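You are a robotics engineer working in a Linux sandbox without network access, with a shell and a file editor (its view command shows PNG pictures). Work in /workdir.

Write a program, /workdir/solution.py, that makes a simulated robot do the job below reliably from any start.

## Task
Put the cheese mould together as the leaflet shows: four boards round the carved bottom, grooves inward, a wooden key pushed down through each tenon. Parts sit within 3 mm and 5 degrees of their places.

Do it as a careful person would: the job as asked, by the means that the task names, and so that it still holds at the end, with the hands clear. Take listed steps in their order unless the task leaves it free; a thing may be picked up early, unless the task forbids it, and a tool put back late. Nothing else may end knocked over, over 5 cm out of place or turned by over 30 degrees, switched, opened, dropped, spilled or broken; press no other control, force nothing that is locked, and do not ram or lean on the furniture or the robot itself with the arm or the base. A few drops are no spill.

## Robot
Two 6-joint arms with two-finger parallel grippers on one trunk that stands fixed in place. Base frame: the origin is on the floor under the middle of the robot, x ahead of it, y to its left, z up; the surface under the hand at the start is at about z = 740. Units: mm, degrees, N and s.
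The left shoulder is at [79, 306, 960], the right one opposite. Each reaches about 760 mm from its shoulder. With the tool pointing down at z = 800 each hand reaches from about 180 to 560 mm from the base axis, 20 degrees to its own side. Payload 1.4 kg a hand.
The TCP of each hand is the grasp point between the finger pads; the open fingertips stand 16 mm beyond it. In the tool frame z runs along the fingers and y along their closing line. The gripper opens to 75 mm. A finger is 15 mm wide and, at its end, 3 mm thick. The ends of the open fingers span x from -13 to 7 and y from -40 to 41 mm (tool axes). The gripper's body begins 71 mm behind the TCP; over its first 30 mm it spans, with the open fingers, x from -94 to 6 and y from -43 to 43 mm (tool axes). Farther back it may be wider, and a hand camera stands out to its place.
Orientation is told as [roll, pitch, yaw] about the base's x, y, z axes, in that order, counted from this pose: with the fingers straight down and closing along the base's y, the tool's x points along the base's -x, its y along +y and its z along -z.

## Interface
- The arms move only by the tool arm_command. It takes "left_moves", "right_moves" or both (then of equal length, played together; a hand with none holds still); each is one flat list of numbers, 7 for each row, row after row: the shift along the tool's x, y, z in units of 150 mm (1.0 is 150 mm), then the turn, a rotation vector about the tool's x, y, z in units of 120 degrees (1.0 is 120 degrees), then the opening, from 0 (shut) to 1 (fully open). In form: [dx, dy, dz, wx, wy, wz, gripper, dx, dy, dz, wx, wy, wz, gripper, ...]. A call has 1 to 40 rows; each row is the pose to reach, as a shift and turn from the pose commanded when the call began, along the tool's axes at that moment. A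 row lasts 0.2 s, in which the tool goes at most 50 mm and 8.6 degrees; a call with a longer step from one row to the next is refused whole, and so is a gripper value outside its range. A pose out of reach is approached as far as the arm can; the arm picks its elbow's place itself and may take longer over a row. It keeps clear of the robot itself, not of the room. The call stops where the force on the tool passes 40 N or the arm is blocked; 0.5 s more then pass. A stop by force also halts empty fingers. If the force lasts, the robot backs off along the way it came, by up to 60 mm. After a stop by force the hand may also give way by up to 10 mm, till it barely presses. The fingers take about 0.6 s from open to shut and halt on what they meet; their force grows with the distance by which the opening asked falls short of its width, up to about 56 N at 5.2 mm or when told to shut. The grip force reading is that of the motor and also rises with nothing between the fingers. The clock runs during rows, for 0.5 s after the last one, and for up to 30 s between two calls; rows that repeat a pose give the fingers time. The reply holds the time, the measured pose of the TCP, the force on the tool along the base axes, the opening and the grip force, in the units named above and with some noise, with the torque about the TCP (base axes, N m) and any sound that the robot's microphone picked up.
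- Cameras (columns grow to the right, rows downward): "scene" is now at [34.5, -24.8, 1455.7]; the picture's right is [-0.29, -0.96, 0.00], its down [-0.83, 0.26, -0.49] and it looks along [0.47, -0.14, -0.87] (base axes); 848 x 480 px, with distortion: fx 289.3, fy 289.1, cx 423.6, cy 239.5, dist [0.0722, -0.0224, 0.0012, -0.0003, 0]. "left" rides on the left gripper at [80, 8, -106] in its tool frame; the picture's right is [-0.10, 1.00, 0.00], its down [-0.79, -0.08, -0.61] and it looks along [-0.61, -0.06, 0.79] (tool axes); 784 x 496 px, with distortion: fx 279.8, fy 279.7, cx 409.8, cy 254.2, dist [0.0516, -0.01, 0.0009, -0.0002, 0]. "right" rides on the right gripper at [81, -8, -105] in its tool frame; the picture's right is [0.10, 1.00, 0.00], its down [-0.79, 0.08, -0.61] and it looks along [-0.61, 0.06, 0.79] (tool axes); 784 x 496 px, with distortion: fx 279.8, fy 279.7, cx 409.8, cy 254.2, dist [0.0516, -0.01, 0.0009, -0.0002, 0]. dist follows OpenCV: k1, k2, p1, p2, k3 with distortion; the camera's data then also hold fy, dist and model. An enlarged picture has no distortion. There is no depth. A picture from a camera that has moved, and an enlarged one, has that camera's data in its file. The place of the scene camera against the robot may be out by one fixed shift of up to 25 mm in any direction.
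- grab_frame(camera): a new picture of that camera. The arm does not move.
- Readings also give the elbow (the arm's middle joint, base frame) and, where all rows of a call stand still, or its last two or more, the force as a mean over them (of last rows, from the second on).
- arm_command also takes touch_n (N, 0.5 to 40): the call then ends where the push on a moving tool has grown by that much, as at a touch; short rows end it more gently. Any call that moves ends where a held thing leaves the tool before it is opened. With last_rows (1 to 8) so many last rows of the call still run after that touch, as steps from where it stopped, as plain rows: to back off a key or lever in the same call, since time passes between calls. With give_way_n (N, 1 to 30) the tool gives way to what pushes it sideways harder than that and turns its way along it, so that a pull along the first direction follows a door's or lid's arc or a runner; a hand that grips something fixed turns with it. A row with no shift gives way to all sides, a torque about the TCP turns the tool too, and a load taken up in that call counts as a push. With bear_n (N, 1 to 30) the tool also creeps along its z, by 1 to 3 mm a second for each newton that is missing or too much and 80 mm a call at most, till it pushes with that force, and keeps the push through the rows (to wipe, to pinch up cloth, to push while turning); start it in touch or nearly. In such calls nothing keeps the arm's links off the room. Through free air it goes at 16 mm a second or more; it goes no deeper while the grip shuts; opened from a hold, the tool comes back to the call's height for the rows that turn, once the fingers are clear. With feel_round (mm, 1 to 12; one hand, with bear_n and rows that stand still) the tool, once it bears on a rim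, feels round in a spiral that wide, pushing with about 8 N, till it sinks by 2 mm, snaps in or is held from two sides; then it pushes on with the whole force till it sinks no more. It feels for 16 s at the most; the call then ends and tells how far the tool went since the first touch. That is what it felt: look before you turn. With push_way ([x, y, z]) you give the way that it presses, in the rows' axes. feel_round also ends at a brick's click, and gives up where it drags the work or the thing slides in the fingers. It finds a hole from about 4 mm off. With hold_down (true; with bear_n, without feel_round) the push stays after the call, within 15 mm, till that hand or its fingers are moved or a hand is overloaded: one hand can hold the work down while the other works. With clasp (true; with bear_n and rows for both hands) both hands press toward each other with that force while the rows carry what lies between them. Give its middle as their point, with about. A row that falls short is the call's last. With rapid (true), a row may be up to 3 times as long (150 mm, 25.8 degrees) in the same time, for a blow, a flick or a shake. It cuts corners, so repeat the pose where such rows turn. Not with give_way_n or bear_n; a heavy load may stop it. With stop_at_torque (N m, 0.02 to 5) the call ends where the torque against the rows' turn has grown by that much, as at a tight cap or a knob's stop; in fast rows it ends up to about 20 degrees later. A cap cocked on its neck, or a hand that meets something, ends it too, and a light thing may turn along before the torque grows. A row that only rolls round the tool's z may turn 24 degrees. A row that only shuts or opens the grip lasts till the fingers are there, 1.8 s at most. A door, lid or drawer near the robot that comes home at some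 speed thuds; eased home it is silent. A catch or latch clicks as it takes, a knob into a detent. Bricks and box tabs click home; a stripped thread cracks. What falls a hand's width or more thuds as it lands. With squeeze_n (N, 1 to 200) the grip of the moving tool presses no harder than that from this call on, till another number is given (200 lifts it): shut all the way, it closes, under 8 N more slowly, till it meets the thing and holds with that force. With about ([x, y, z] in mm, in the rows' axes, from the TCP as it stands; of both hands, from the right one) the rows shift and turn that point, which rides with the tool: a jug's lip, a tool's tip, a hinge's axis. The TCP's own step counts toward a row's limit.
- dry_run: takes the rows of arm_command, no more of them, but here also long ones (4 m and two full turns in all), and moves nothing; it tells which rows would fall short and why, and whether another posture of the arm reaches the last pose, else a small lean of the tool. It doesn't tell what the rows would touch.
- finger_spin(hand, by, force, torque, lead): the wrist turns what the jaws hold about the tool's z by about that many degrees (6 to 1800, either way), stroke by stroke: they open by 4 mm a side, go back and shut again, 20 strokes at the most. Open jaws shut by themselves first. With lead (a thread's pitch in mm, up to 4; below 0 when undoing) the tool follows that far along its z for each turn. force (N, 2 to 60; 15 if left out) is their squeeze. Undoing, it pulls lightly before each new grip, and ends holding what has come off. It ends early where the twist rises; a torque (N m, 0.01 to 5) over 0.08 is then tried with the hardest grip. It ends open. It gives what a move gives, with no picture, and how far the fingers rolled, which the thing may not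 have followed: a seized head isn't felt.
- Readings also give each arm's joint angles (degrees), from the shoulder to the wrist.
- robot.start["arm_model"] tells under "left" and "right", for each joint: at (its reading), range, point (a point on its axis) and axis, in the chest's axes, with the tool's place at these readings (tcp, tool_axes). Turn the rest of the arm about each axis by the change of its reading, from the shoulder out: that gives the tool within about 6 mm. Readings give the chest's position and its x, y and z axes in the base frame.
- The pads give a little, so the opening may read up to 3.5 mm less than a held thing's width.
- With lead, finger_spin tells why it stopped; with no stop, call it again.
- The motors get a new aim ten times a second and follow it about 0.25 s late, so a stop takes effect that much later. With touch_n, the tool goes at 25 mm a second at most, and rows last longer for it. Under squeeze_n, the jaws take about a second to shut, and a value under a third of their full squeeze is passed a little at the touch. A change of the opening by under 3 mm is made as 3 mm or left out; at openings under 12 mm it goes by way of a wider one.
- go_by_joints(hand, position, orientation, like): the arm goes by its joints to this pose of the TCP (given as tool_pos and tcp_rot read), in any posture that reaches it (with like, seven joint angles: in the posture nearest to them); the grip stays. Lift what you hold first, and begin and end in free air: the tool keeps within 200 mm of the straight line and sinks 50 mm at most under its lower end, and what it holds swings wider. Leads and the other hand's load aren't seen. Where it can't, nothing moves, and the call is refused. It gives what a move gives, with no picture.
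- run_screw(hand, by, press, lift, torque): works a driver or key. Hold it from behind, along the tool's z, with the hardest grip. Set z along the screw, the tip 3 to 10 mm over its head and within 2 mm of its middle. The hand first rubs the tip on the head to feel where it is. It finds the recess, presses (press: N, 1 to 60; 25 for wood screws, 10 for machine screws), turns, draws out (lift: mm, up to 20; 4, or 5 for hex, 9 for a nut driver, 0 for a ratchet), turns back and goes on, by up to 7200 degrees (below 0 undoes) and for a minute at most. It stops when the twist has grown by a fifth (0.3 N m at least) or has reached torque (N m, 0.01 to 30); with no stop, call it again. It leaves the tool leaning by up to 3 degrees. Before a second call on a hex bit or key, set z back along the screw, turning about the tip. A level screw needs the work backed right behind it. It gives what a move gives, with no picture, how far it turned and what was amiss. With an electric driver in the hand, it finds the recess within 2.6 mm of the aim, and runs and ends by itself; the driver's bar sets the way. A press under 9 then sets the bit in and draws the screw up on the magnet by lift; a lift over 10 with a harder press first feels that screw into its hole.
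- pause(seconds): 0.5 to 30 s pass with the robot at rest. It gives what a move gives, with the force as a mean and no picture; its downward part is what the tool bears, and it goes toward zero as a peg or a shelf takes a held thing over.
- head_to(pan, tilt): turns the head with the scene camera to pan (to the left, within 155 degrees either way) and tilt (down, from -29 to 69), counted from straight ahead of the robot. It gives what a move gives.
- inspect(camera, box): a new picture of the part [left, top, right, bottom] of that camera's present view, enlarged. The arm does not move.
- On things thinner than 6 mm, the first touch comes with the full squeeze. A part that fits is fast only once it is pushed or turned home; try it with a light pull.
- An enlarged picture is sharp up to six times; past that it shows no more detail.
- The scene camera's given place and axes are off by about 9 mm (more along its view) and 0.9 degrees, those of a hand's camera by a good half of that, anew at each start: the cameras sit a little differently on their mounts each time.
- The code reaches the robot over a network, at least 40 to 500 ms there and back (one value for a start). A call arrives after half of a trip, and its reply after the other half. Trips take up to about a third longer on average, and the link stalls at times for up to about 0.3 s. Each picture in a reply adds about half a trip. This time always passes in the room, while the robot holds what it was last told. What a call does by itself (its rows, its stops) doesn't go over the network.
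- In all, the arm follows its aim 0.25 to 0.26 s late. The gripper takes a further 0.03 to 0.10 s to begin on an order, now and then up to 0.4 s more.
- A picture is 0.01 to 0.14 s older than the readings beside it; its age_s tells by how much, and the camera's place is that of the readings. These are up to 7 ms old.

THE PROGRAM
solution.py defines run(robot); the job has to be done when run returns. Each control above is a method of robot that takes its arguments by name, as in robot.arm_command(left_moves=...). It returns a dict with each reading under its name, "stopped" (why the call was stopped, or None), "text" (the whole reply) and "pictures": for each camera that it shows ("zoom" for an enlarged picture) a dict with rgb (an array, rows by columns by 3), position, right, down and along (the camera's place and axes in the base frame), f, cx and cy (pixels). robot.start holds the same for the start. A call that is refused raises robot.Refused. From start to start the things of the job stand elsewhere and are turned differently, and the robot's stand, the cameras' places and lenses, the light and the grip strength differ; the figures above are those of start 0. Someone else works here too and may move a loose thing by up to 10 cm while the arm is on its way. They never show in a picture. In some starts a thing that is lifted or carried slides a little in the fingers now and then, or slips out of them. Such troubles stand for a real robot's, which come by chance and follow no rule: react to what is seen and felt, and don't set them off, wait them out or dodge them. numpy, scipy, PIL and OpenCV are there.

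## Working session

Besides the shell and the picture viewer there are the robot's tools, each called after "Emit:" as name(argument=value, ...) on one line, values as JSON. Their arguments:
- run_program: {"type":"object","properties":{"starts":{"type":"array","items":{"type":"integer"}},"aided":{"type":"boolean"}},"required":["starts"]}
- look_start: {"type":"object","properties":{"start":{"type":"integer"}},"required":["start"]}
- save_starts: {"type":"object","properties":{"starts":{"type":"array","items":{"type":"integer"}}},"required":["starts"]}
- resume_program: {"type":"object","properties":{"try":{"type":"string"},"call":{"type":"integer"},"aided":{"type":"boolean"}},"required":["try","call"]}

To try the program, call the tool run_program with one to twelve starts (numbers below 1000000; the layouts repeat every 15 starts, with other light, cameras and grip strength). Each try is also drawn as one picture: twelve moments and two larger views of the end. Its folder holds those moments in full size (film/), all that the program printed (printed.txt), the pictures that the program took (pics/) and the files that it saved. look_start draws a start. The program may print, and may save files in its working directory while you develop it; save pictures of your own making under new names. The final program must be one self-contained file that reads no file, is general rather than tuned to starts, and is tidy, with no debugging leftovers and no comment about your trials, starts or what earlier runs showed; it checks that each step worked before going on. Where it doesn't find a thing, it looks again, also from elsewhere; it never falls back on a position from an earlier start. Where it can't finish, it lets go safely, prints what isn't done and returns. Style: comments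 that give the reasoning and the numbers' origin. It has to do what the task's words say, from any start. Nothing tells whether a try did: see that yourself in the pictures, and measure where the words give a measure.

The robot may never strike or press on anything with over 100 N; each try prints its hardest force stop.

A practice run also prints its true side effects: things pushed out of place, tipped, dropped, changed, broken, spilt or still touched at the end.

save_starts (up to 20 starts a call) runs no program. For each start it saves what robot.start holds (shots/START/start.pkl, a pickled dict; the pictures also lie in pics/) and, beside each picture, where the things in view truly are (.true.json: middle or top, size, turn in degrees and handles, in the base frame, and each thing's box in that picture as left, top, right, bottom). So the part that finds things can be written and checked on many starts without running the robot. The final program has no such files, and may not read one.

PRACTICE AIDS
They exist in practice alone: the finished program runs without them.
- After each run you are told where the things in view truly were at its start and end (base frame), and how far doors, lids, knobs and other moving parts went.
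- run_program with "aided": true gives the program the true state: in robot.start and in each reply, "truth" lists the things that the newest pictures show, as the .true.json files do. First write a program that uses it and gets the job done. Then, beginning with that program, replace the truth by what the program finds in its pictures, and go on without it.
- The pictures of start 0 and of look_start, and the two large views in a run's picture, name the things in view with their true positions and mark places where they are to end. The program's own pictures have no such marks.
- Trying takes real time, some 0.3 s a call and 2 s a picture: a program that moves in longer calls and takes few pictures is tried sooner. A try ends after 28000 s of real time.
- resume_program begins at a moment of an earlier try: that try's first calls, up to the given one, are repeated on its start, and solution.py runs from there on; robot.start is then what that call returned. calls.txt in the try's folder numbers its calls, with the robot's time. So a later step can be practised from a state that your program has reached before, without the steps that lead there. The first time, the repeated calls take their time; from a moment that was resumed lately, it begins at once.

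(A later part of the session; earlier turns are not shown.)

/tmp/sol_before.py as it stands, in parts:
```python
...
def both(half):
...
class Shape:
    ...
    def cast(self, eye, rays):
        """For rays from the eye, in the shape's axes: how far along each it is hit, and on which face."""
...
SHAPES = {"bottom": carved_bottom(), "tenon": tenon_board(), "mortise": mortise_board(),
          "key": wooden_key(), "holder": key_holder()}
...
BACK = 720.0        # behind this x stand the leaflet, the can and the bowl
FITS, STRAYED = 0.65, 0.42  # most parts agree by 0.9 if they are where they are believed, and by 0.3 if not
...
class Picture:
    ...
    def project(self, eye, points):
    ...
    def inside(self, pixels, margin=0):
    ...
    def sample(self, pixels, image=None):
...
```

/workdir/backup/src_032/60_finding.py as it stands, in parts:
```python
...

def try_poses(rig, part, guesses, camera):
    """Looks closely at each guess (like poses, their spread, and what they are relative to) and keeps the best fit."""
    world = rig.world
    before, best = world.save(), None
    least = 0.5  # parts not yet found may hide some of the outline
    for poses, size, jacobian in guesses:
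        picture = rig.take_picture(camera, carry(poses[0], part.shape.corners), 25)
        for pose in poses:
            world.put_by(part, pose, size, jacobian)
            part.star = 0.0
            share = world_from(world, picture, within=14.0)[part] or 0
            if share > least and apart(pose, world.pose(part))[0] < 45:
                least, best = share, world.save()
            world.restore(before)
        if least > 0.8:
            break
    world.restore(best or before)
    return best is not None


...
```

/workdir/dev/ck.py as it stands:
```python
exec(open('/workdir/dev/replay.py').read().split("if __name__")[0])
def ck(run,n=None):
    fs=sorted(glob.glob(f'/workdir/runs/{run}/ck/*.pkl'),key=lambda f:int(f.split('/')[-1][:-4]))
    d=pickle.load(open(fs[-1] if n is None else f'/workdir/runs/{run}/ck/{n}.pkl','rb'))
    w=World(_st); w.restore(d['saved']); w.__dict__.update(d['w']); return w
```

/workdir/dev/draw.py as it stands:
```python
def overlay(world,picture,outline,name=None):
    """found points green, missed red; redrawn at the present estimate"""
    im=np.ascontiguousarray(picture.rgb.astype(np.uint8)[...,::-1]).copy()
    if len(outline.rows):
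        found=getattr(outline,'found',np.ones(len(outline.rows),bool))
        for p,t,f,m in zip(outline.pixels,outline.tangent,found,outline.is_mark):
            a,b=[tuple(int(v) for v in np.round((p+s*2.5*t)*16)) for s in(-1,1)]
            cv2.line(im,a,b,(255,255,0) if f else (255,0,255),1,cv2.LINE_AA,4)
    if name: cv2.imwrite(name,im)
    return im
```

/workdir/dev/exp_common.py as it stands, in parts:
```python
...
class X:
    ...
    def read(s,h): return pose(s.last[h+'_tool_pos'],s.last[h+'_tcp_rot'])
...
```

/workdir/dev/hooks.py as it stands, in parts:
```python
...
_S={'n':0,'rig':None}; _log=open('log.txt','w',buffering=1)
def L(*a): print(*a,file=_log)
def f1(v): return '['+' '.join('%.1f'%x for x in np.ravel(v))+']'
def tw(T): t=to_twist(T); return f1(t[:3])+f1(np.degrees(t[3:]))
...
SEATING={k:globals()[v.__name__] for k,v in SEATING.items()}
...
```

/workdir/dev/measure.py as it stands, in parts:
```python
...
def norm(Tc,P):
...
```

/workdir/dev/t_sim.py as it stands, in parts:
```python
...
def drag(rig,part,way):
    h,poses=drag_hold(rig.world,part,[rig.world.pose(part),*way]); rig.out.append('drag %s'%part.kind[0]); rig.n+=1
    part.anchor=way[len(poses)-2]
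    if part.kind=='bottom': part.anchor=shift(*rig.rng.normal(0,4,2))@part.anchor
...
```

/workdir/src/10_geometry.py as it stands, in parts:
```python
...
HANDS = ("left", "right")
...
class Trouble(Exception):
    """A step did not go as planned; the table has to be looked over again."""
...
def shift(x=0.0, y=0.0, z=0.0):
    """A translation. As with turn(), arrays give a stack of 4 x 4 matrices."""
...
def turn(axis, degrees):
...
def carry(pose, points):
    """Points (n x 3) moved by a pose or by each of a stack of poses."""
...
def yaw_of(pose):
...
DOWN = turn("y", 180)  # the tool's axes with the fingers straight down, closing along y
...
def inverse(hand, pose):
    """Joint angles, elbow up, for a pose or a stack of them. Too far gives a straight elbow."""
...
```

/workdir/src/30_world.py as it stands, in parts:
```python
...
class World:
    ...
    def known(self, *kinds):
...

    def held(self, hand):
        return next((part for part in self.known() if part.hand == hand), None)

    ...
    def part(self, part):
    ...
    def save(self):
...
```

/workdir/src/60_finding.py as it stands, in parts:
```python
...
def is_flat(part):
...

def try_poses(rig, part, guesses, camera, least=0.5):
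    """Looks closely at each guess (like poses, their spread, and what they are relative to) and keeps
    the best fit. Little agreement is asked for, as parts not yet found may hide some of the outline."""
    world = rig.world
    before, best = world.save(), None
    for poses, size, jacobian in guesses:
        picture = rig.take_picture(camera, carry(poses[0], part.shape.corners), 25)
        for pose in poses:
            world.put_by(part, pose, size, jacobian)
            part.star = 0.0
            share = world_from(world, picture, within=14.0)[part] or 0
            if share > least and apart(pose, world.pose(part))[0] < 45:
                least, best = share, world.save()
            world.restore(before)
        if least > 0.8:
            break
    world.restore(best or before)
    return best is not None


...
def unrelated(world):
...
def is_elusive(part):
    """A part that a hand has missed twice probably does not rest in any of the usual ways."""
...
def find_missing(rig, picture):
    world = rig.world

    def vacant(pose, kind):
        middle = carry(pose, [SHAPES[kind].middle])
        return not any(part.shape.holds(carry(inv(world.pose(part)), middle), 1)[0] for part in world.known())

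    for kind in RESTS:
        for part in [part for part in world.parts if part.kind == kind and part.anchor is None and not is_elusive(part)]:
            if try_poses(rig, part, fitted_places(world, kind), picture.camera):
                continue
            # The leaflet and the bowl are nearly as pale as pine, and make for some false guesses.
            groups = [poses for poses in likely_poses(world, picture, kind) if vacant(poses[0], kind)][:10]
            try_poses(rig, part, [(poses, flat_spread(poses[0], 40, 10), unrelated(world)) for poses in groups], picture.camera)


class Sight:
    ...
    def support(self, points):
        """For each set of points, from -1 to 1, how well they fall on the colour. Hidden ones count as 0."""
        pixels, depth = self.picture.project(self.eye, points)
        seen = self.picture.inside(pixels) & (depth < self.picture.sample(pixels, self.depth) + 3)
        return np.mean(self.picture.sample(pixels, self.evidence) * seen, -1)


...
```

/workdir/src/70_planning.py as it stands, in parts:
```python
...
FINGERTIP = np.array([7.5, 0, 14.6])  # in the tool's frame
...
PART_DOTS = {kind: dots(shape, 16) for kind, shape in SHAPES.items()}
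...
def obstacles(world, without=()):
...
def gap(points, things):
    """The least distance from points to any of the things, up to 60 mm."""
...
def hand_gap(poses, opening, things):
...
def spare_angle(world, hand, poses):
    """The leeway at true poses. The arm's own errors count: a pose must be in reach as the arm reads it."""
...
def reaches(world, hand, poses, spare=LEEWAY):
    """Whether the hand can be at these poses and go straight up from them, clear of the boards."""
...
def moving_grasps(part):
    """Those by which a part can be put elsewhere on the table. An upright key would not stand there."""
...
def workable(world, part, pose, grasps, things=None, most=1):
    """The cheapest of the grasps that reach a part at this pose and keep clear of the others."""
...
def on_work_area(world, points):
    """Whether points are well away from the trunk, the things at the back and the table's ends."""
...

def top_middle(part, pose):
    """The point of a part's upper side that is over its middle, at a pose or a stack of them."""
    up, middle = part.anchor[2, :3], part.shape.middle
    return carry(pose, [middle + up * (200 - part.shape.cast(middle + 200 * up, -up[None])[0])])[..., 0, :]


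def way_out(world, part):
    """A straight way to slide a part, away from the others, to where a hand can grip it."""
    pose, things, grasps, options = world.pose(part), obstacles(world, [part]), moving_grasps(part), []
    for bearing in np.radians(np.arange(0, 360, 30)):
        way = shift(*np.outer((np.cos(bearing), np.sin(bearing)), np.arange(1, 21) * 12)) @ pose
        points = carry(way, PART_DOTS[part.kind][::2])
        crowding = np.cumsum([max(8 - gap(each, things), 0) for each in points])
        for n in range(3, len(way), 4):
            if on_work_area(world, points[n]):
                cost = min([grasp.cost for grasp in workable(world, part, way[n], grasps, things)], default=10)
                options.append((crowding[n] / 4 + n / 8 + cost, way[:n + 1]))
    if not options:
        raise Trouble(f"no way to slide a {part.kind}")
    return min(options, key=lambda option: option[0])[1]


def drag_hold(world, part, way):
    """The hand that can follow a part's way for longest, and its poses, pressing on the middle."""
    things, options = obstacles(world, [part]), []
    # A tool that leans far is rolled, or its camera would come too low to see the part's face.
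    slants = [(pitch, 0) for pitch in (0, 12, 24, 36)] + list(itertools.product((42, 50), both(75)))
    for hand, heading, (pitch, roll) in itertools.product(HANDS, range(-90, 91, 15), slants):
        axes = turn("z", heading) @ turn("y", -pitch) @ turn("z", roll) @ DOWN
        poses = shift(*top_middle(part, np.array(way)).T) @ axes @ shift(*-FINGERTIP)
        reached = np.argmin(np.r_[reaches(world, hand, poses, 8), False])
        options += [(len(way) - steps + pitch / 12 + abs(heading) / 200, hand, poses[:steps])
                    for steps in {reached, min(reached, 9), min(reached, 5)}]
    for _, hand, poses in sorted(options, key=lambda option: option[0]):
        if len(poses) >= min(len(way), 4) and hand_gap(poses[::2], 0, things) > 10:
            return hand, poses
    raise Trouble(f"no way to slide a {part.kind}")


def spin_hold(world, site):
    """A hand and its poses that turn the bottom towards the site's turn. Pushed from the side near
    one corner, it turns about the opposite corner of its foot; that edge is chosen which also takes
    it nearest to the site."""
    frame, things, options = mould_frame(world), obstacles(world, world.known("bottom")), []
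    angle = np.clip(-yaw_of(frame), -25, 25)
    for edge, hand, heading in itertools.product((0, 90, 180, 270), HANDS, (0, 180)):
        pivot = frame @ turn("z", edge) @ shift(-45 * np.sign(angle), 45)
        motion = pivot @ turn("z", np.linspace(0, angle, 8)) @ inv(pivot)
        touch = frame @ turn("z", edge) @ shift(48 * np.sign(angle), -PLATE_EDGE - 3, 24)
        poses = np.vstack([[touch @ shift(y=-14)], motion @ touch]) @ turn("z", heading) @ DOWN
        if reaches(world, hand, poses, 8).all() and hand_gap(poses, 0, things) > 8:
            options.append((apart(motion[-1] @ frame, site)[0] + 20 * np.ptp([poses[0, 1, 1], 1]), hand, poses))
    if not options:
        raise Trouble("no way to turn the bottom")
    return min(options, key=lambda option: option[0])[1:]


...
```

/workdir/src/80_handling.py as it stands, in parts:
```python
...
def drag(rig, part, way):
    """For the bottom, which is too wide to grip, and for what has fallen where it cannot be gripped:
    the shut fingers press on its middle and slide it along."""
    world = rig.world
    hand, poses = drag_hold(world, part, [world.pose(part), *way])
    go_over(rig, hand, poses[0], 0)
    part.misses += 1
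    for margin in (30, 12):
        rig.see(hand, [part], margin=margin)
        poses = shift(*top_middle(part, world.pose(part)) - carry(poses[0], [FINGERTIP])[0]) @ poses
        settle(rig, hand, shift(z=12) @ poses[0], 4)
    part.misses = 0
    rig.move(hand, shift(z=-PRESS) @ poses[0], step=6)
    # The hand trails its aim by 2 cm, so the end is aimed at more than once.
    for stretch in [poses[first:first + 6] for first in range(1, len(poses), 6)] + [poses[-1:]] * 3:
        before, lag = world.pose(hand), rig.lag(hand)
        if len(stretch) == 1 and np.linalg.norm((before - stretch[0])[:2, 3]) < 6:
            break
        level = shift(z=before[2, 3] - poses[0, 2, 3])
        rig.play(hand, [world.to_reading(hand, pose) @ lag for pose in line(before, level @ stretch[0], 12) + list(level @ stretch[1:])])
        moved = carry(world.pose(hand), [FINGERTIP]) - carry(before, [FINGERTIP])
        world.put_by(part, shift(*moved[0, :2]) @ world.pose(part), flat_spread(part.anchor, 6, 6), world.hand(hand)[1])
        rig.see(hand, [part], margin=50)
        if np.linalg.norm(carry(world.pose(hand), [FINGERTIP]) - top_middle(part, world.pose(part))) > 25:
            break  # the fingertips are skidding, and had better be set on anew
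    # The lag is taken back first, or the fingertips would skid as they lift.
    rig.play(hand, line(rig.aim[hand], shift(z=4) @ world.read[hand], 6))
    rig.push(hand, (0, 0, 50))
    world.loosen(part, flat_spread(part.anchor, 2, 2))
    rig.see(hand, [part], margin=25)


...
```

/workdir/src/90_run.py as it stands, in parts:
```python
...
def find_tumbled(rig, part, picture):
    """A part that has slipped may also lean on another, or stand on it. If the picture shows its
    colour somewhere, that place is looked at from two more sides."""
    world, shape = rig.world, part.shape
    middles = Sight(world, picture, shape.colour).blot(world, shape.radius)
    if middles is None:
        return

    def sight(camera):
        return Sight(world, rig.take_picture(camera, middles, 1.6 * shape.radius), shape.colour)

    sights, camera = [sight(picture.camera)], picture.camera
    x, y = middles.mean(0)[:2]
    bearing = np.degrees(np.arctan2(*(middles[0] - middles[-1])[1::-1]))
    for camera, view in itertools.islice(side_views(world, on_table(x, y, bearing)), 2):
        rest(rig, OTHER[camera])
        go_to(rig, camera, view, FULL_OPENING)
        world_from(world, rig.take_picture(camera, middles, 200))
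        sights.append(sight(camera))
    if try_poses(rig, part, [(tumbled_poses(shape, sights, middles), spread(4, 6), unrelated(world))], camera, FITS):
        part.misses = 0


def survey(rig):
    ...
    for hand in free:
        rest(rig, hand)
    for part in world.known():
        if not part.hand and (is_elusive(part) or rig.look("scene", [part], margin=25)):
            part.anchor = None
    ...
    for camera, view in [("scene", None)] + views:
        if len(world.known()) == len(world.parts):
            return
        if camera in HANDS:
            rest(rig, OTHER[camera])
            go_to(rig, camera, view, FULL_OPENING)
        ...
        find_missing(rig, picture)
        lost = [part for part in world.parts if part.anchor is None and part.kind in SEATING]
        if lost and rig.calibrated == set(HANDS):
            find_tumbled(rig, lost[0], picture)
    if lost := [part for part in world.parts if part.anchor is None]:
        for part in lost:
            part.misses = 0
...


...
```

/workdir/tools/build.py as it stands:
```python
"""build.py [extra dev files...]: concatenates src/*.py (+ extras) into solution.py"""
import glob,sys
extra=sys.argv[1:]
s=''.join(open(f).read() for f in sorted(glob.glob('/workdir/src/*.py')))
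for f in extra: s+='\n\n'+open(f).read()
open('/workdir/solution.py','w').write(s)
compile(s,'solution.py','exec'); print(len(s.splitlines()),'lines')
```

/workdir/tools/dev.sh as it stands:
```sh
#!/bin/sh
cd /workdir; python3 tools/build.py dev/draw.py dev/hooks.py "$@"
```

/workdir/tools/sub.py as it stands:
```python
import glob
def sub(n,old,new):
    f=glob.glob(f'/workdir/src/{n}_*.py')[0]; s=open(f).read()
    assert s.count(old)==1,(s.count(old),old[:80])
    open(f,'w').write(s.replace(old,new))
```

```bash
cd /workdir; cat tools/sheet.py; ls runs/033_start114/pics | head -30; ls runs/033_start114/pics | wc -l; ls runs/033_start114/ov | head -60 | tr '\n' ' '
```

```text
import sys
from PIL import Image
out=sys.argv[1]; cols=int(sys.argv[2]); sc=float(sys.argv[3]); fs=sys.argv[4:]
ims=[Image.open(f).convert('RGB') for f in fs]
ims=[i.resize((int(i.width*sc),int(i.height*sc)),Image.LANCZOS) if sc!=1 else i for i in ims]
w=max(i.width for i in ims);h=max(i.height for i in ims)
rows=(len(ims)+cols-1)//cols
im=Image.new('RGB',(w*cols,h*rows))
for k,i in enumerate(ims): im.paste(i,(w*(k%cols),h*(k//cols)))
im.save(out)
1003_zoom.json
1003_zoom.png
1007_zoom.json
1007_zoom.png
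1008_zoom.json
1008_zoom.png
1009_zoom.json
1009_zoom.png
1010_zoom.json
1010_zoom.png
1011_zoom.json
1011_zoom.png
1012_zoom.json
1012_zoom.png
1013_zoom.json
1013_zoom.png
1014_zoom.json
1014_zoom.png
1015_zoom.json
1015_zoom.png
1016_zoom.json
1016_zoom.png
1017_zoom.json
1017_zoom.png
546_scene.json
546_scene.png
550_zoom.json
550_zoom.png
551_zoom.json
551_zoom.png
574
001.jpg 002.jpg 003.jpg 004.jpg 005.jpg 006.jpg 007.jpg 008.jpg 009.jpg 010.jpg 012.jpg 013.jpg 014.jpg 015.jpg 016.jpg 017.jpg 018.jpg 020.jpg 022.jpg 024.jpg 025.jpg 026.jpg 027.jpg 028.jpg 029.jpg 030.jpg 031.jpg 032.jpg 033.jpg 034.jpg 036.jpg 038.jpg 040.jpg 041.jpg 042.jpg 043.jpg 044.jpg 045.jpg 046.jpg 048.jpg 049.jpg 050.jpg 051.jpg 052.jpg 053.jpg 054.jpg 055.jpg 056.jpg 057.jpg 058.jpg 060.jpg 061.jpg 062.jpg 063.jpg 064.jpg 065.jpg 066.jpg 068.jpg 069.jpg 070.jpg 
```

```bash
cd /workdir; R=runs/033_start114/ov; python3 tools/sheet.py pics/s.png 3 0.55 $R/017.jpg $R/024.jpg $R/040.jpg $R/086.jpg $R/157.jpg $R/259.jpg
```

```text
(no output)
```

View /workdir/pics/s.png

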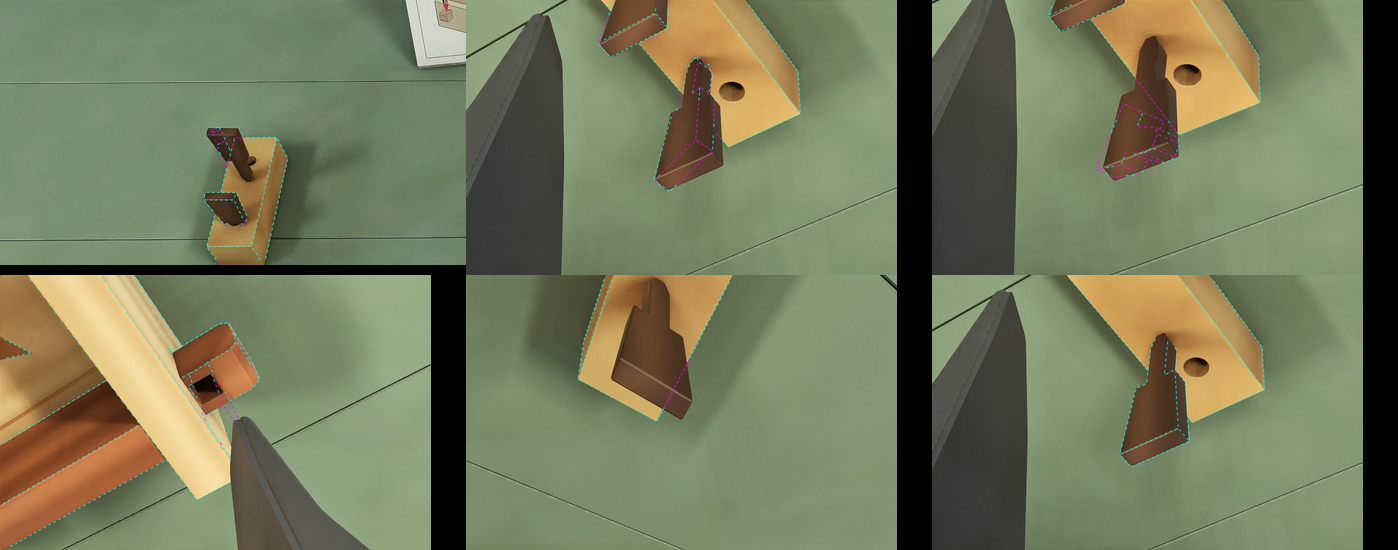

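```bash
cd /workdir; cat > /tmp/e.py <<'EOF'
exec(open('/workdir/tools/sub.py').read())
sub(60,'''        """For each set of points, from -1 to 1, how well they fall on the colour. Hidden ones count as 0."""
        pixels, depth = self.picture.project(self.eye, points)
        seen = self.picture.inside(pixels) & (depth < self.picture.sample(pixels, self.depth) + 3)
        return np.mean(self.picture.sample(pixels, self.evidence) * seen, -1)
''','''        """For each set of points, the evidence over the area that they cover. Hidden ones count as 0."""
        pixels, depth = self.picture.project(self.eye, points)
        seen = self.picture.inside(pixels) & (depth < self.picture.sample(pixels, self.depth) + 3)
        scatter = pixels - pixels.mean(1, keepdims=True)
        area = np.sqrt(abs(np.linalg.det(scatter.swapaxes(1, 2) @ scatter)))
        return np.mean(self.picture.sample(pixels, self.evidence) * seen, -1) * area / np.median(area)
''')
sub(60,'''def try_poses(rig, part, guesses, camera, least=0.5):
    """Looks closely at each guess (like poses, their spread, and what they are relative to) and keeps
    the best fit. Little agreement is asked for, as parts not yet found may hide some of the outline."""
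    world = rig.world
    before, best = world.save(), None
''','''def try_poses(rig, part, guesses, camera):
    """Looks closely at each guess (like poses, their spread, and what they are relative to) and keeps
    the best fit. Less agreement will do while other parts, not yet found, may hide some of the outline."""
    world = rig.world
    before, best, least = world.save(), None, 0.5 if len(world.lost()) > 1 else FITS
''')
sub(30,'''    def held(self, hand):''','''    def lost(self, *kinds):
        return [part for part in self.parts if part.anchor is None and (not kinds or part.kind in kinds)]

    def held(self, hand):''')
sub(60,'''        for part in [part for part in world.parts if part.kind == kind and part.anchor is None and not is_elusive(part)]:''',
'''        for part in itertools.filterfalse(is_elusive, world.lost(kind)):''')
sub(90,'unrelated(world))], camera, FITS):','unrelated(world))], camera):')
sub(90,'''        if len(world.known()) == len(world.parts):
            return
''','''        if not world.lost():
            return
''')
sub(90,'''        lost = [part for part in world.parts if part.anchor is None and part.kind in SEATING]
        if lost and rig.calibrated == set(HANDS):
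            find_tumbled(rig, lost[0], picture)
    if lost := [part for part in world.parts if part.anchor is None]:
''','''        if world.lost(*SEATING) and rig.calibrated == set(HANDS):
            find_tumbled(rig, world.lost(*SEATING)[0], picture)
    if lost := world.lost():
''')
EOF
python3 /tmp/e.py; cat >> dev/hooks.py <<'EOF'
_tum=tumbled_poses
def tumbled_poses(shape,sights,middles):
    w=_S['rig'].world; _os.makedirs('tum',exist_ok=True)
    _pk.dump(dict(kind=[k for k in SHAPES if SHAPES[k] is shape][0],middles=middles,saved=w.save(),w={k:getattr(w,k) for k in('read','width','mount','head','table_tint')},
      sights=[dict(eye=s.eye,depth=s.depth,evidence=s.evidence,pic=dict(s.picture.__dict__,rgb=s.picture.rgb.astype(np.uint8))) for s in sights]),open('tum/%03d.pkl'%_S['n'],'wb'))
    t=_time.time(); r=_tum(shape,sights,middles); L('TUMBLED',_S['n'],len(sights),f1(middles[0]),tw(r[0]),'%.0fs'%(_time.time()-t)); return r
EOF
sh tools/dev.sh
```

```text
2352 lines
```

Emit:
resume_program(try="032_start117", call=490)

```text
start 117: the program ran to its end; ended at 846 s after 166 calls; force stops 0; side effects: none; picture: runs/034_start117/film.png
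truly, at the start (base frame, mm): carved mould bottom middle [645.0, -39.0, 751.0], turned 97.0 degrees; tenon board middle [515.0, 264.0, 772.0], turned 6.0 degrees; mortise board middle [320.0, 291.0, 772.0], turned 76.0 degrees; tenon board middle [558.0, -313.0, 772.0], turned -11.0 degrees; mortise board middle [323.0, 59.0, 772.0], turned -166.0 degrees; wooden key middle [502.0, 395.0, 773.0], turned -90.0 degrees; wooden key middle [562.0, 395.0, 773.0], turned -90.0 degrees; wooden key middle [502.0, -195.0, 773.0], turned -90.0 degrees; wooden key middle [562.0, -195.0, 773.0], turned -90.0 degrees
truly, at the end (base frame, mm): carved mould bottom middle [357.0, 0.0, 751.0], turned 89.0 degrees; tenon board middle [290.0, 2.0, 772.0], turned -91.0 degrees; mortise board middle [358.0, 68.0, 772.0], turned 179.0 degrees; tenon board middle [424.0, 0.0, 772.0], turned 89.0 degrees; mortise board middle [355.0, -67.0, 772.0], turned -1.0 degrees; wooden key middle [425.0, 81.0, 794.0], turned 179.0 degrees; wooden key middle [421.0, -81.0, 794.0], turned 179.0 degrees; wooden key middle [292.0, 83.0, 794.0], turned 179.0 degrees; wooden key middle [289.0, -79.0, 794.0], turned -1.0 degrees
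The mould is together.
real 269 s, 81 pictures
```

```bash
cd /workdir; cp runs/034_start117/log.txt logs/034_start117.txt; for f in logs/029* logs/032*; do grep -H -n "left the tool\|not in the fingers" $f | grep -v "TROUBLE the .* arm stopped" | cut -c1-190; done; echo; for f in logs/029* logs/032*; do awk -v f=$f '/^(TAKE|LIFT|SET_DOWN|SEAT_|HAND_OVER)/{last=$0} /TROUBLE/{print f, last, "|", $0}' $f | cut -c1-200; done | grep -v "dropped\|032_start114\|032_start117" | head -50
```

```text
logs/029_start100.txt SEAT_TENON_BOARD tenon1@[593.0 186.8 779.7] [418.4 10.7 740.0] | TROUBLE the left arm stopped: stopped in row 4 (left hand): the held thing left the tool; the commanded pose is n
logs/029_start100.txt SEAT_TENON_BOARD tenon1@[593.0 186.8 779.7] [418.4 10.7 740.0] | TROUBLE no way to move a tenon in park
logs/029_start100.txt SEAT_TENON_BOARD tenon1@[593.0 186.8 779.7] [418.4 10.7 740.0] | TROUBLE no way to move a tenon in park
logs/029_start100.txt SEAT_TENON_BOARD tenon1@[593.0 186.8 779.7] [418.4 10.7 740.0] | TROUBLE no way to move a tenon in park
logs/029_start100.txt SEAT_TENON_BOARD tenon1@[593.0 186.8 779.7] [418.4 10.7 740.0] | TROUBLE no way to move a tenon in park
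logs/029_start100.txt SEAT_TENON_BOARD tenon1@[593.0 186.8 779.7] [418.4 10.7 740.0] | TROUBLE no way to move a tenon in park
logs/029_start100.txt SEAT_TENON_BOARD tenon1@[593.0 186.8 779.7] [418.4 10.7 740.0] | TROUBLE no way to move a tenon in park
logs/029_start100.txt SEAT_TENON_BOARD tenon1@[593.0 186.8 779.7] [418.4 10.7 740.0] | TROUBLE no way to move a tenon in park
logs/029_start100.txt SEAT_TENON_BOARD tenon1@[593.0 186.8 779.7] [418.4 10.7 740.0] | TROUBLE no way to move a tenon in park
logs/029_start100.txt SEAT_TENON_BOARD tenon1@[593.0 186.8 779.7] [418.4 10.7 740.0] | TROUBLE no way to move a tenon in park
logs/029_start100.txt SEAT_TENON_BOARD tenon1@[593.0 186.8 779.7] [418.4 10.7 740.0] | TROUBLE no way to move a tenon in park
logs/029_start100.txt SEAT_TENON_BOARD tenon1@[593.0 186.8 779.7] [418.4 10.7 740.0] | TROUBLE no way to move a tenon in park
logs/029_start100.txt SEAT_TENON_BOARD tenon1@[593.0 186.8 779.7] [418.4 10.7 740.0] | TROUBLE no way to move a tenon in park
logs/029_start100.txt SEAT_TENON_BOARD tenon1@[593.0 186.8 779.7] [418.4 10.7 740.0] | TROUBLE no way to move a tenon in park
logs/029_start104.txt LIFT tenon1@[318.6 300.5 740.0] | TROUBLE the left arm stopped: stopped in row 4 (left hand): the held thing left the tool; the commanded pose is now the measured one in lift
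logs/029_start105.txt SEAT_TENON_BOARD tenon1@[554.9 -94.4 774.0] [417.8 -58.6 740.0] | TROUBLE the right arm stopped: stopped in row 4 (right hand): the held thing left the tool; the commanded pose i
logs/029_start105.txt SEAT_TENON_BOARD tenon1@[554.9 -94.4 774.0] [417.8 -58.6 740.0] | TROUBLE no way to move a tenon in park
logs/029_start105.txt SEAT_TENON_BOARD tenon1@[554.9 -94.4 774.0] [417.8 -58.6 740.0] | TROUBLE no way to move a tenon in park
logs/029_start105.txt SEAT_TENON_BOARD tenon1@[554.9 -94.4 774.0] [417.8 -58.6 740.0] | TROUBLE no way to move a tenon in park
logs/029_start105.txt SEAT_TENON_BOARD tenon1@[554.9 -94.4 774.0] [417.8 -58.6 740.0] | TROUBLE no way to move a tenon in park
logs/029_start105.txt SEAT_TENON_BOARD tenon1@[554.9 -94.4 774.0] [417.8 -58.6 740.0] | TROUBLE no way to move a tenon in park
logs/029_start105.txt SEAT_TENON_BOARD tenon1@[554.9 -94.4 774.0] [417.8 -58.6 740.0] | TROUBLE no way to move a tenon in park
logs/029_start105.txt SEAT_TENON_BOARD tenon1@[554.9 -94.4 774.0] [417.8 -58.6 740.0] | TROUBLE no way to move a tenon in park
logs/029_start105.txt SEAT_TENON_BOARD tenon1@[554.9 -94.4 774.0] [417.8 -58.6 740.0] | TROUBLE no way to move a tenon in park
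logs/029_start105.txt SEAT_TENON_BOARD tenon1@[554.9 -94.4 774.0] [417.8 -58.6 740.0] | TROUBLE no way to move a tenon in park
logs/029_start105.txt SEAT_TENON_BOARD tenon1@[554.9 -94.4 774.0] [417.8 -58.6 740.0] | TROUBLE no way to move a tenon in park
logs/029_start105.txt SEAT_TENON_BOARD tenon1@[554.9 -94.4 774.0] [417.8 -58.6 740.0] | TROUBLE no way to move a tenon in park
logs/029_start105.txt SEAT_TENON_BOARD tenon1@[554.9 -94.4 774.0] [417.8 -58.6 740.0] | TROUBLE no way to move a tenon in park
logs/029_start105.txt SEAT_TENON_BOARD tenon1@[554.9 -94.4 774.0] [417.8 -58.6 740.0] | TROUBLE no way to move a tenon in park
logs/029_start106.txt SEAT_TENON_BOARD tenon1@[316.8 301.3 781.1] [283.6 -2.2 740.0] | TROUBLE a tenon board would not go over the bottom's edge in seat_tenon_board
logs/029_start107.txt SEAT_TENON_BOARD tenon1@[604.5 -395.2 779.2] [290.2 -7.7 740.0] | TROUBLE a tenon board would not go over the bottom's edge in seat_tenon_board
logs/029_start108.txt SET_DOWN mortise3@[516.0 43.2 773.1] | TROUBLE a bottom is not where it was in drag
logs/029_start111.txt SET_DOWN mortise4@[413.8 70.5 772.2] | TROUBLE the right arm stopped: stopped in row 4 (right hand): the held thing left the tool; the commanded pose is now the measured one in s
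logs/029_start111.txt SEAT_MORTISE_BOARD mortise4@[316.8 -211.8 767.3] [351.4 -77.5 740.0] | TROUBLE the right arm stopped: stopped in row 1 (right hand): the held thing left the tool; the commanded p
logs/029_start99.txt TAKE mortise4@[527.6 -90.8 740.0] right c1.5 o48 | TROUBLE the right arm stopped: row 11 (row 11: joint 4 at its end (1 is at the shoulder); short by 2.0 mm and 7.0 degrees) in ta
logs/032_start113.txt  | TROUBLE a bottom is not where it was in drag
logs/032_start113.txt LIFT tenon1@[634.7 271.4 741.2] | TROUBLE not found: tenon in survey
logs/032_start113.txt LIFT tenon1@[634.7 271.4 741.2] | TROUBLE no way to slide a tenon in drag
logs/032_start113.txt LIFT tenon1@[634.7 271.4 741.2] | TROUBLE no way to slide a tenon in drag
logs/032_start113.txt LIFT tenon1@[634.7 271.4 741.2] | TROUBLE no way to slide a tenon in drag
logs/032_start113.txt LIFT tenon1@[634.7 271.4 741.2] | TROUBLE no way to slide a tenon in drag
logs/032_start113.txt LIFT tenon1@[634.7 271.4 741.2] | TROUBLE no way to slide a tenon in drag
logs/032_start113.txt LIFT tenon1@[634.7 271.4 741.2] | TROUBLE no way to slide a tenon in drag
logs/032_start113.txt LIFT tenon1@[634.7 271.4 741.2] | TROUBLE no way to slide a tenon in drag
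logs/032_start113.txt LIFT tenon1@[634.7 271.4 741.2] | TROUBLE no way to slide a tenon in drag
logs/032_start113.txt LIFT tenon1@[634.7 271.4 741.2] | TROUBLE no way to slide a tenon in drag
logs/032_start113.txt LIFT tenon1@[634.7 271.4 741.2] | TROUBLE no way to slide a tenon in drag
logs/032_start113.txt LIFT tenon1@[634.7 271.4 741.2] | TROUBLE no way to slide a tenon in drag
```

```bash
cd /workdir; grep -n "CHECKPOINT\|DROP\|TROUBLE" logs/032_start113.txt | sed -n 1,22p | cut -c1-120; cat > /tmp/e.py <<'EOF'
exec(open('/workdir/tools/sub.py').read())
sub(70,'''def top_middle(part, pose):
    """The point of a part's upper side that is over its middle, at a pose or a stack of them."""
    up, middle = part.anchor[2, :3], part.shape.middle
    return carry(pose, [middle + up * (200 - part.shape.cast(middle + 200 * up, -up[None])[0])])[..., 0, :]
''','''def pressing_spot(world, part):
    """The point of a part's upper side, in its own frame, by which it is slid: over its middle, or
    nearer to the robot if that lies among the things at the back."""
    pose, middle = world.pose(part), part.shape.middle
    spots = np.vstack([middle, middle + 0.75 * (PART_DOTS[part.kind] - middle)])
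    beyond = np.maximum(carry(pose, spots)[:, 0] - (BACK - 35), 0)
    above = spots[np.argmin(10 * beyond + np.linalg.norm(spots - middle, axis=1))] + 200 * pose[2, :3]
    return above - pose[2, :3] * min(part.shape.cast(above, -pose[2:3, :3])[0][0], 200)
''')
sub(70,'''def drag_hold(world, part, way):
    """The hand that can follow a part's way for longest, and its poses, pressing on the middle."""''','''def drag_hold(world, part, spot, way):
    """The hand that can follow a part's way for longest, and its poses, pressing on the spot."""''')
sub(70,'''shift(*top_middle(part, np.array(way)).T) @ axes''','''shift(*carry(np.array(way), [spot])[:, 0].T) @ axes''')
sub(80,'''    the shut fingers press on its middle and slide it along."""
    world = rig.world
    hand, poses = drag_hold(world, part, [world.pose(part), *way])
''','''    the shut fingers press on it and slide it along."""
    world, spot = rig.world, pressing_spot(rig.world, part)
    hand, poses = drag_hold(world, part, spot, [world.pose(part), *way])

    def miss(pose):
        return (carry(world.pose(part), [spot]) - carry(pose, [FINGERTIP]))[0]

''')
sub(80,'''shift(*top_middle(part, world.pose(part)) - carry(poses[0], [FINGERTIP])[0]) @ poses''','''shift(*miss(poses[0])) @ poses''')
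sub(80,'''np.linalg.norm(carry(world.pose(hand), [FINGERTIP]) - top_middle(part, world.pose(part))) > 25''','''np.linalg.norm(miss(world.pose(hand))) > 25''')
EOF
python3 /tmp/e.py; grep -n top_middle src/* dev/*; sed -i 's/drag_hold(rig.world,part,\[/drag_hold(rig.world,part,pressing_spot(rig.world,part),[/' dev/t_sim.py; sh tools/dev.sh; cat > /tmp/t.py <<'EOF'
import sys; __name__='x'
exec(open('/workdir/dev/ck.py').read())
w=ck('032_start113')
for p in w.known(): print(p.kind,w.pose(p)[:3,3],yaw_of(w.pose(p)),is_flat(p))
p=[p for p in w.known('tenon') if is_flat(p)][0]
s=pressing_spot(w,p); print(s,carry(w.pose(p),[s]))
way=way_out(w,p); print(way[-1][:3,3],len(way))
h,poses=drag_hold(w,p,s,[w.pose(p),*way]); print(h,len(poses),poses[0])
EOF
python3 /tmp/t.py
```

```text
1:CHECKPOINT 2
48:TROUBLE a bottom is not where it was in drag
49:CHECKPOINT 41
117:CHECKPOINT 99
138:DROP tenon rise [617.5 273.5 858.2]
142:CHECKPOINT 120
247:TROUBLE not found: tenon in survey
248:CHECKPOINT 205
340:TROUBLE no way to slide a tenon in drag
341:CHECKPOINT 279
360:TROUBLE no way to slide a tenon in drag
361:CHECKPOINT 292
379:TROUBLE no way to slide a tenon in drag
380:CHECKPOINT 303
398:TROUBLE no way to slide a tenon in drag
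399:CHECKPOINT 314
417:TROUBLE no way to slide a tenon in drag
418:CHECKPOINT 325
436:TROUBLE no way to slide a tenon in drag
437:CHECKPOINT 336
455:TROUBLE no way to slide a tenon in drag
456:CHECKPOINT 347
dev/t_out.py:6:    way=way_out(w,p); print(top_middle(p,w.pose(p)),top_middle(p,way[-1]),time.time()-t)
2360 lines
bottom [363.94   2.45 740.  ] 87.35721526613867 False
tenon [690.73 223.09 749.  ] 100.67093792269492 True
tenon [568.33 -77.09 740.  ] 14.571462586761452 False
mortise [455.29 196.61 740.  ] -18.169748558008067 False
mortise [ 465.89 -296.45  740.  ] 90.50141708830996 False
holder [529.45 348.48 740.  ] 0.11167257729024149 False
holder [ 530.54 -243.87  740.  ] -179.8151967057824 False
key [499.85 348.48 741.57] 89.32538550014972 False
key [559.95 348.44 741.75] 88.93166606682412 False
key [ 561.41 -243.9   741.54] -90.31353274129177 False
key [ 500.73 -243.74  741.59] -89.61805894679695 False
[43.5  9.   8. ] [[690.53 267.31 758.  ]]
[566.02 151.09 749.  ] 12Traceback (most recent call last):
  File "/tmp/t.py", line 8, in <module>
    h,poses=drag_hold(w,p,s,[w.pose(p),*way]); print(h,len(poses),poses[0])
            ~~~~~~~~~^^^^^^^^^^^^^^^^^^^^^^^^
  File "/workdir/src/70_planning.py", line 337, in drag_hold
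    raise Trouble(f"no way to slide a {part.kind}")
x.Trouble: no way to slide a tenon
```

```bash
cd /workdir; cat > /tmp/t.py <<'EOF'
import sys; __name__='x'
exec(open('/workdir/dev/ck.py').read())
w=ck('032_start113')
p=[p for p in w.known('tenon') if is_flat(p)][0]
s=pressing_spot(w,p); P=carry(w.pose(p),[s])[0]; things=obstacles(w,[p])
for heading in(-15,0,15):
  for pitch,roll in [(36,0),(42,75),(50,75),(50,-75),(56,75),(56,-75),(62,75),(62,-75),(62,0),(68,0),(68,75),(68,-75)]:
    pose=shift(*P)@turn("z", heading) @ turn("y", -pitch) @ turn("z", roll) @ DOWN@shift(*-FINGERTIP)
    print(heading,pitch,roll,'%.1f %.1f'%(spare_angle(w,'left',pose),spare_angle(w,'left',shift(z=50)@pose)),'gap %.1f'%hand_gap([pose],0,things),'%.1f'%hand_gap([pose],0,[]),inverse('left',pose).round(0))
EOF
python3 /tmp/t.py
```

```text
-15 36 0 2.2 -6.3 gap -24.1 -24.1 [-2. 75. 36. 34.  8. 11.]
-15 42 75 29.1 27.8 gap -0.9 -0.9 [  5.  66.  63.  11.  13. -60.]
-15 50 75 40.8 40.9 gap 13.3 13.6 [  5.  64.  74.  -6.  15. -62.]
-15 50 -75 38.8 38.8 gap 15.9 26.6 [ -5.  59.  85. -14.   7.  81.]
-15 56 75 47.1 48.1 gap 8.8 17.1 [  6.  64.  81. -18.  17. -63.]
-15 56 -75 39.5 39.5 gap 3.4 17.1 [ -5.  59.  91. -26.   8.  81.]
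-15 62 75 51.4 51.4 gap 0.0 7.6 [  6.  65.  85. -30.  19. -65.]
-15 62 -75 40.3 40.3 gap 1.0 7.6 [ -5.  61.  95. -37.   9.  80.]
-15 62 0 52.7 53.2 gap 0.0 0.0 [  0.  60.  86. -27.  13.   7.]
-15 68 0 48.8 55.2 gap 0.0 0.0 [  1.  61.  91. -39.  15.   6.]
-15 68 75 46.5 49.5 gap -1.7 -1.7 [  7.  67.  88. -41.  20. -67.]
-15 68 -75 39.3 41.1 gap -1.7 -1.7 [ -5.  64.  97. -48.   9.  79.]
0 36 0 4.7 -2.5 gap -12.0 -12.0 [-3. 74. 38. 32. -2. -3.]
0 42 75 38.8 37.8 gap 21.7 21.8 [  2.  62.  72.   4.   1. -74.]
0 50 75 42.3 42.3 gap 5.1 26.6 [  2.  60.  83. -13.   1. -74.]
0 50 -75 46.7 46.8 gap 0.6 26.6 [ -9.  61.  80. -11.  -7.  69.]
0 56 75 42.1 42.1 gap 0.0 17.1 [  2.  60.  89. -25.   2. -74.]
0 56 -75 50.4 50.4 gap 0.0 17.1 [-10.  61.  86. -23.  -8.  70.]
0 62 75 42.0 42.0 gap 0.0 7.6 [  2.  62.  93. -37.   2. -74.]
0 62 -75 49.6 49.6 gap 0.0 7.6 [-10.  63.  90. -35.  -9.  70.]
0 62 0 54.2 54.7 gap 0.0 0.0 [ -4.  59.  88. -29.  -3.  -2.]
0 68 0 47.1 53.5 gap 0.0 0.0 [ -4.  60.  93. -41.  -4.  -1.]
0 68 75 40.2 41.8 gap -1.7 -1.7 [  2.  64.  95. -48.   2. -74.]
0 68 -75 42.0 47.6 gap -1.7 -1.7 [-10.  65.  93. -46.  -9.  71.]
15 36 0 -1.6 -14.4 gap -24.1 -24.1 [ -5.  77.  32.  37. -12. -16.]
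15 42 75 28.6 28.6 gap 20.2 27.3 [ -2.  60.  76.   3. -11. -87.]
15 50 75 29.8 29.8 gap 7.5 26.6 [ -2.  59.  86. -13. -13. -86.]
15 50 -75 35.6 35.6 gap 7.2 13.6 [-12.  66.  69.  -2. -21.  57.]
15 56 75 31.0 31.0 gap 0.6 17.1 [ -3.  59.  91. -25. -14. -85.]
15 56 -75 42.1 43.1 gap 7.4 17.1 [-13.  66.  76. -14. -23.  58.]
15 62 75 32.3 32.3 gap 0.0 7.6 [ -3.  61.  95. -37. -16. -84.]
15 62 -75 46.8 48.8 gap 4.2 7.6 [-14.  66.  80. -26. -25.  61.]
15 62 0 50.8 51.2 gap 0.0 0.0 [ -8.  60.  84. -25. -20. -11.]
15 68 0 51.0 57.0 gap 0.0 0.0 [ -8.  61.  89. -37. -22.  -9.]
15 68 75 33.9 33.9 gap -1.7 -1.7 [ -3.  63.  97. -48. -17. -82.]
15 68 -75 49.3 52.7 gap -1.7 -1.7 [-14.  69.  83. -37. -27.  63.]
```

```bash
cd /workdir; cat > /tmp/e.py <<'EOF'
exec(open('/workdir/tools/sub.py').read())
s=open('/workdir/src/70_planning.py').read()
a=s.index('def way_out('); b=s.index('def drag_hold('); c=s.index('def spin_hold(')
new='''def drag_hold(world, part, way):
    """The hand that can follow a part's way for longest, and its poses as it presses on it; or None."""
    things, options = obstacles(world, [part]), []
    spots = carry(np.array([world.pose(part), *way]), [pressing_spot(world, part)])[:, 0]
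    # A tool that leans far is rolled, or its camera would come too low to see the part's face.
    slants = [(pitch, 0) for pitch in (0, 12, 24, 36)] + list(itertools.product((42, 50), both(75)))
    for hand, heading, (pitch, roll) in itertools.product(HANDS, range(-90, 91, 15), slants):
        poses = shift(*spots.T) @ turn("z", heading) @ turn("y", -pitch) @ turn("z", roll) @ DOWN @ shift(*-FINGERTIP)
        reached = np.argmin(np.r_[reaches(world, hand, poses, 8), False])
        options += [(len(poses) - steps + pitch / 12 + abs(heading) / 200, hand, poses[:steps])
                    for steps in {reached, min(reached, 9), min(reached, 5)} if steps >= min(len(poses), 4)]
    options.sort(key=lambda option: option[0])
    return next(((hand, poses) for _, hand, poses in options if hand_gap(poses[::2], 0, things) > 10), None)


def way_out(world, part):
    """A straight way to slide a part, away from the others, to where a hand can grip it."""
    pose, things, grasps, options = world.pose(part), obstacles(world, [part]), moving_grasps(part), []
    for bearing in np.radians(np.arange(0, 360, 30)):
        way = shift(*np.outer((np.cos(bearing), np.sin(bearing)), np.arange(1, 21) * 12)) @ pose
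        points = carry(way, PART_DOTS[part.kind][::2])
        crowding = np.cumsum([max(8 - gap(each, things), 0) for each in points])
        for n in range(3, len(way), 4):
            if on_work_area(world, points[n]):
                cost = min([grasp.cost for grasp in workable(world, part, way[n], grasps, things)], default=10)
                options.append((crowding[n] / 4 + n / 8 + cost, way[:n + 1]))
    for _, way in sorted(options, key=lambda option: option[0]):
        if drag_hold(world, part, way):
            return way
    raise Trouble(f"no way to slide a {part.kind}")


'''
open('/workdir/src/70_planning.py','w').write(s[:a]+new+s[c:])
sub(80,'''    hand, poses = drag_hold(world, part, spot, [world.pose(part), *way])
''','''    if not (hold := drag_hold(world, part, way)):
        raise Trouble(f"no hand can slide a {part.kind}")
    hand, poses = hold
''')
EOF
python3 /tmp/e.py; sed -i 's/drag_hold(rig.world,part,pressing_spot(rig.world,part),\[rig.world.pose(part),\*way\])/drag_hold(rig.world,part,way)/' dev/t_sim.py; sh tools/dev.sh; cat > /tmp/t.py <<'EOF'
import sys,time; __name__='x'
exec(open('/workdir/dev/ck.py').read())
w=ck('032_start113')
p=[p for p in w.known('tenon') if is_flat(p)][0]
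for k in range(4):
  t=time.time(); way=way_out(w,p); print(way[-1][:3,3],len(way),time.time()-t)
  h,poses=drag_hold(w,p,way); print(h,len(poses),poses[0][:3,2]); p.anchor=way[len(poses)-2]
  if workable(w,p,w.pose(p),moving_grasps(p)): print('grippable'); break
EOF
python3 /tmp/t.py; echo "032_start113 120" >> dev/resume.txt
```

```text
2361 lines
[546.73 223.09 749.  ] 12 0.60186767578125
left 5 [ 0.58 -0.33 -0.74]
[570.73  98.38 749.  ] 12 0.7744958400726318
left 5 [ 0.67  0.   -0.74]Traceback (most recent call last):
  File "/tmp/t.py", line 6, in <module>
    t=time.time(); way=way_out(w,p); print(way[-1][:3,3],len(way),time.time()-t)
                       ~~~~~~~^^^^^
  File "/workdir/src/70_planning.py", line 336, in way_out
    raise Trouble(f"no way to slide a {part.kind}")
x.Trouble: no way to slide a tenon
```

```bash
cd /workdir; cat > /tmp/e.py <<'EOF'
exec(open('/workdir/tools/sub.py').read())
sub(70,'list(itertools.product((42, 50), both(75)))','list(itertools.product((24, 33, 42, 50), both(75)))')
sub(70,'pitch / 12 + abs(heading) / 200, hand','pitch / 12 + abs(heading) / 200 + abs(roll) / 50, hand')
EOF
python3 /tmp/e.py; sh tools/dev.sh; python3 /tmp/t.py
```

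```text
2361 lines
[566.02 151.09 749.  ] 12 0.39902782440185547
left 6 [ 0.47  0.27 -0.84]
[542.76 193.09 749.  ] 8 0.2781078815460205
left 9 [ 0.54  0.   -0.84]
grippable
```

Emit:
resume_program(try="032_start113", call=120)

```text
start 113: the program ran to its end; ended at 2095 s after 1013 calls; force stops 0; side effects: none; picture: runs/035_start113/film.png
truly, at the start (base frame, mm): carved mould bottom middle [552.0, 62.0, 751.0], turned 173.0 degrees; tenon board middle [630.0, 267.0, 772.0], turned -98.0 degrees; mortise board middle [458.0, 194.0, 772.0], turned -18.0 degrees; tenon board middle [570.0, -79.0, 772.0], turned 14.0 degrees; mortise board middle [467.0, -298.0, 772.0], turned 90.0 degrees; wooden key middle [502.0, 345.0, 773.0], turned -90.0 degrees; wooden key middle [562.0, 345.0, 773.0], turned -90.0 degrees; wooden key middle [562.0, -245.0, 773.0], turned -90.0 degrees
truly, at the end (base frame, mm): carved mould bottom middle [366.0, 1.0, 751.0], turned 177.0 degrees; tenon board middle [738.0, 228.0, 749.0], turned -83.0 degrees; mortise board middle [458.0, 194.0, 772.0], turned -18.0 degrees; tenon board middle [570.0, -79.0, 772.0], turned 14.0 degrees; mortise board middle [467.0, -298.0, 772.0], turned 90.0 degrees; wooden key middle [502.0, 345.0, 773.0], turned -90.0 degrees; wooden key middle [562.0, 345.0, 773.0], turned -90.0 degrees; wooden key middle [502.0, -245.0, 773.0], turned -90.0 degrees; wooden key middle [562.0, -245.0, 773.0], turned -90.0 degrees
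in survey pic 41: Looking again: not found: tenon.
in survey pic 83: Looking again: not found: tenon.
in survey pic 123: Looking again: not found: tenon.
in survey pic 161: Looking again: not found: tenon.
in survey pic 200: Looking again: not found: tenon.
in survey pic 239: Looking again: not found: tenon.
in survey pic 278: Looking again: not found: tenon.
in survey pic 317: Looking again: not found: tenon.
in survey pic 356: Looking again: not found: tenon.
in survey pic 396: Looking again: not found: tenon.
in survey pic 435: Looking again: not found: tenon.
in survey pic 472: Looking again: not found: tenon.
in survey pic 510: Looking again: not found: tenon.
in survey pic 549: Looking again: not found: tenon.
in survey pic 588: Looking again: not found: tenon.
Not in place: 2 of the tenon boards, 2 of the mortise boards, 4 of the keys
real 1930 s, 588 pictures
```

```bash
cd /workdir; cp runs/035_start113/log.txt logs/035_start113.txt; grep -v "^  mv" runs/035_start113/log.txt | cut -c1-130 | sed -n 1,100p | grep "t1\|TUMB\|TROU"; ls runs/035_start113/tum | head
```

```text
  pic 12 scene t1:0.40
TUMBLED 13 1 [711.2 261.6 740.0] [696.2 230.3 710.1][3.9 17.6 -72.6] 2s
  pic 14 scene t1:0.48 m3:0.86 h5:0.86 k8:0.89
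  pic 14 scene t1:0.40 m3:0.86 h5:0.86 k8:0.89
  pic 14 scene t1:0.37 m3:0.86 h5:0.86 k8:0.89
  pic 14 scene t1:0.42 m3:0.86 h5:0.86 k8:0.89
  pic 16 left t1:0.31 m3:0.84
  pic 17 left t1:0.23 m3:0.84
  pic 18 left t1:0.19 m3:0.84
  pic 19 left t1:0.43 m3:0.86
  pic 19 left t1:0.39 m3:0.86
  pic 19 left t1:0.23 m3:0.86
  pic 19 left t1:0.27 m3:0.86
  pic 20 left t1:0.25 m3:0.85
  pic 20 left t1:0.26 m3:0.86
  pic 20 left t1:0.16 m3:0.85
  pic 20 left t1:0.22 m3:0.86
TUMBLED 21 1 [710.8 265.0 740.0] [607.9 301.4 841.3][-11.0 -62.7 93.6] 2s
  pic 22 left b0:0.90 t1:0.24 m3:0.86 h5:0.90 k8:0.83
  pic 22 left b0:0.90 t1:0.29 m3:0.86 h5:0.90 k8:0.83
  pic 22 left b0:0.90 t1:0.21 m3:0.86 h5:0.90 k8:0.83
  pic 22 left b0:0.90 t1:0.45 m3:0.86 h5:0.90 k8:0.83
  pic 25 left t1:0.24 k8:0.83
TUMBLED 26 1 [815.9 779.1 740.0] [651.9 683.8 763.7][170.8 -23.0 23.5] 2s
  pic 27 left t1:0.10
  pic 27 left t1:0.14
  pic 27 left t1:0.11
  pic 27 left t1:0.12
  pic 29 right t1:0.17 t2:0.84
  pic 31 left t1:0.26 m3:0.92
TUMBLED 32 1 [706.9 255.1 740.0] [621.4 342.0 938.5][101.0 18.2 72.3] 2s
  pic 33 left t1:0.24
  pic 33 left t1:0.09
  pic 33 left t1:0.09
  pic 33 left t1:0.24
  pic 36 left t1:0.30 m3:0.92
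  pic 37 left t1:0.14 m3:0.90
  pic 38 left t1:0.42 m3:0.93
  pic 38 left t1:0.35 m3:0.93
  pic 38 left t1:0.21 m3:0.93
  pic 38 left t1:0.16 m3:0.93
  pic 40 right t1:0.13 m3:0.94
  pic 41 right t1:0.13 m3:0.94
  pic 41 right t1:0.16 m3:0.94
TROUBLE not found: tenon in survey
  pic 53 scene t1:0.32
TUMBLED 54 1 [711.6 255.8 740.0] [698.8 228.0 709.7][5.1 14.5 -74.7] 2s
  pic 55 scene t1:0.53 m3:0.86 h5:0.86 k8:0.89
  pic 55 scene t1:0.20 m3:0.86 h5:0.86 k8:0.89
  pic 55 scene t1:0.26 m3:0.86 h5:0.86 k8:0.89
  pic 55 scene t1:0.53 m3:0.86 h5:0.86 k8:0.89
  pic 57 left t1:0.31 m3:0.85
  pic 58 left t1:0.23 m3:0.85
  pic 59 left t1:0.12 m3:0.84
  pic 60 left t1:0.44 m3:0.86
  pic 60 left t1:0.40 m3:0.86
  pic 60 left t1:0.27 m3:0.86
  pic 60 left t1:0.29 m3:0.86
  pic 61 left t1:0.22 m3:0.86
  pic 61 left t1:0.25 m3:0.86
  pic 61 left t1:0.29 m3:0.86
  pic 61 left t1:0.18 m3:0.86
TUMBLED 62 1 [710.7 262.9 740.0] [708.9 275.2 720.8][-10.9 -13.4 91.1] 2s
013.pkl
021.pkl
026.pkl
032.pkl
054.pkl
062.pkl
067.pkl
073.pkl
096.pkl
103.pkl
```

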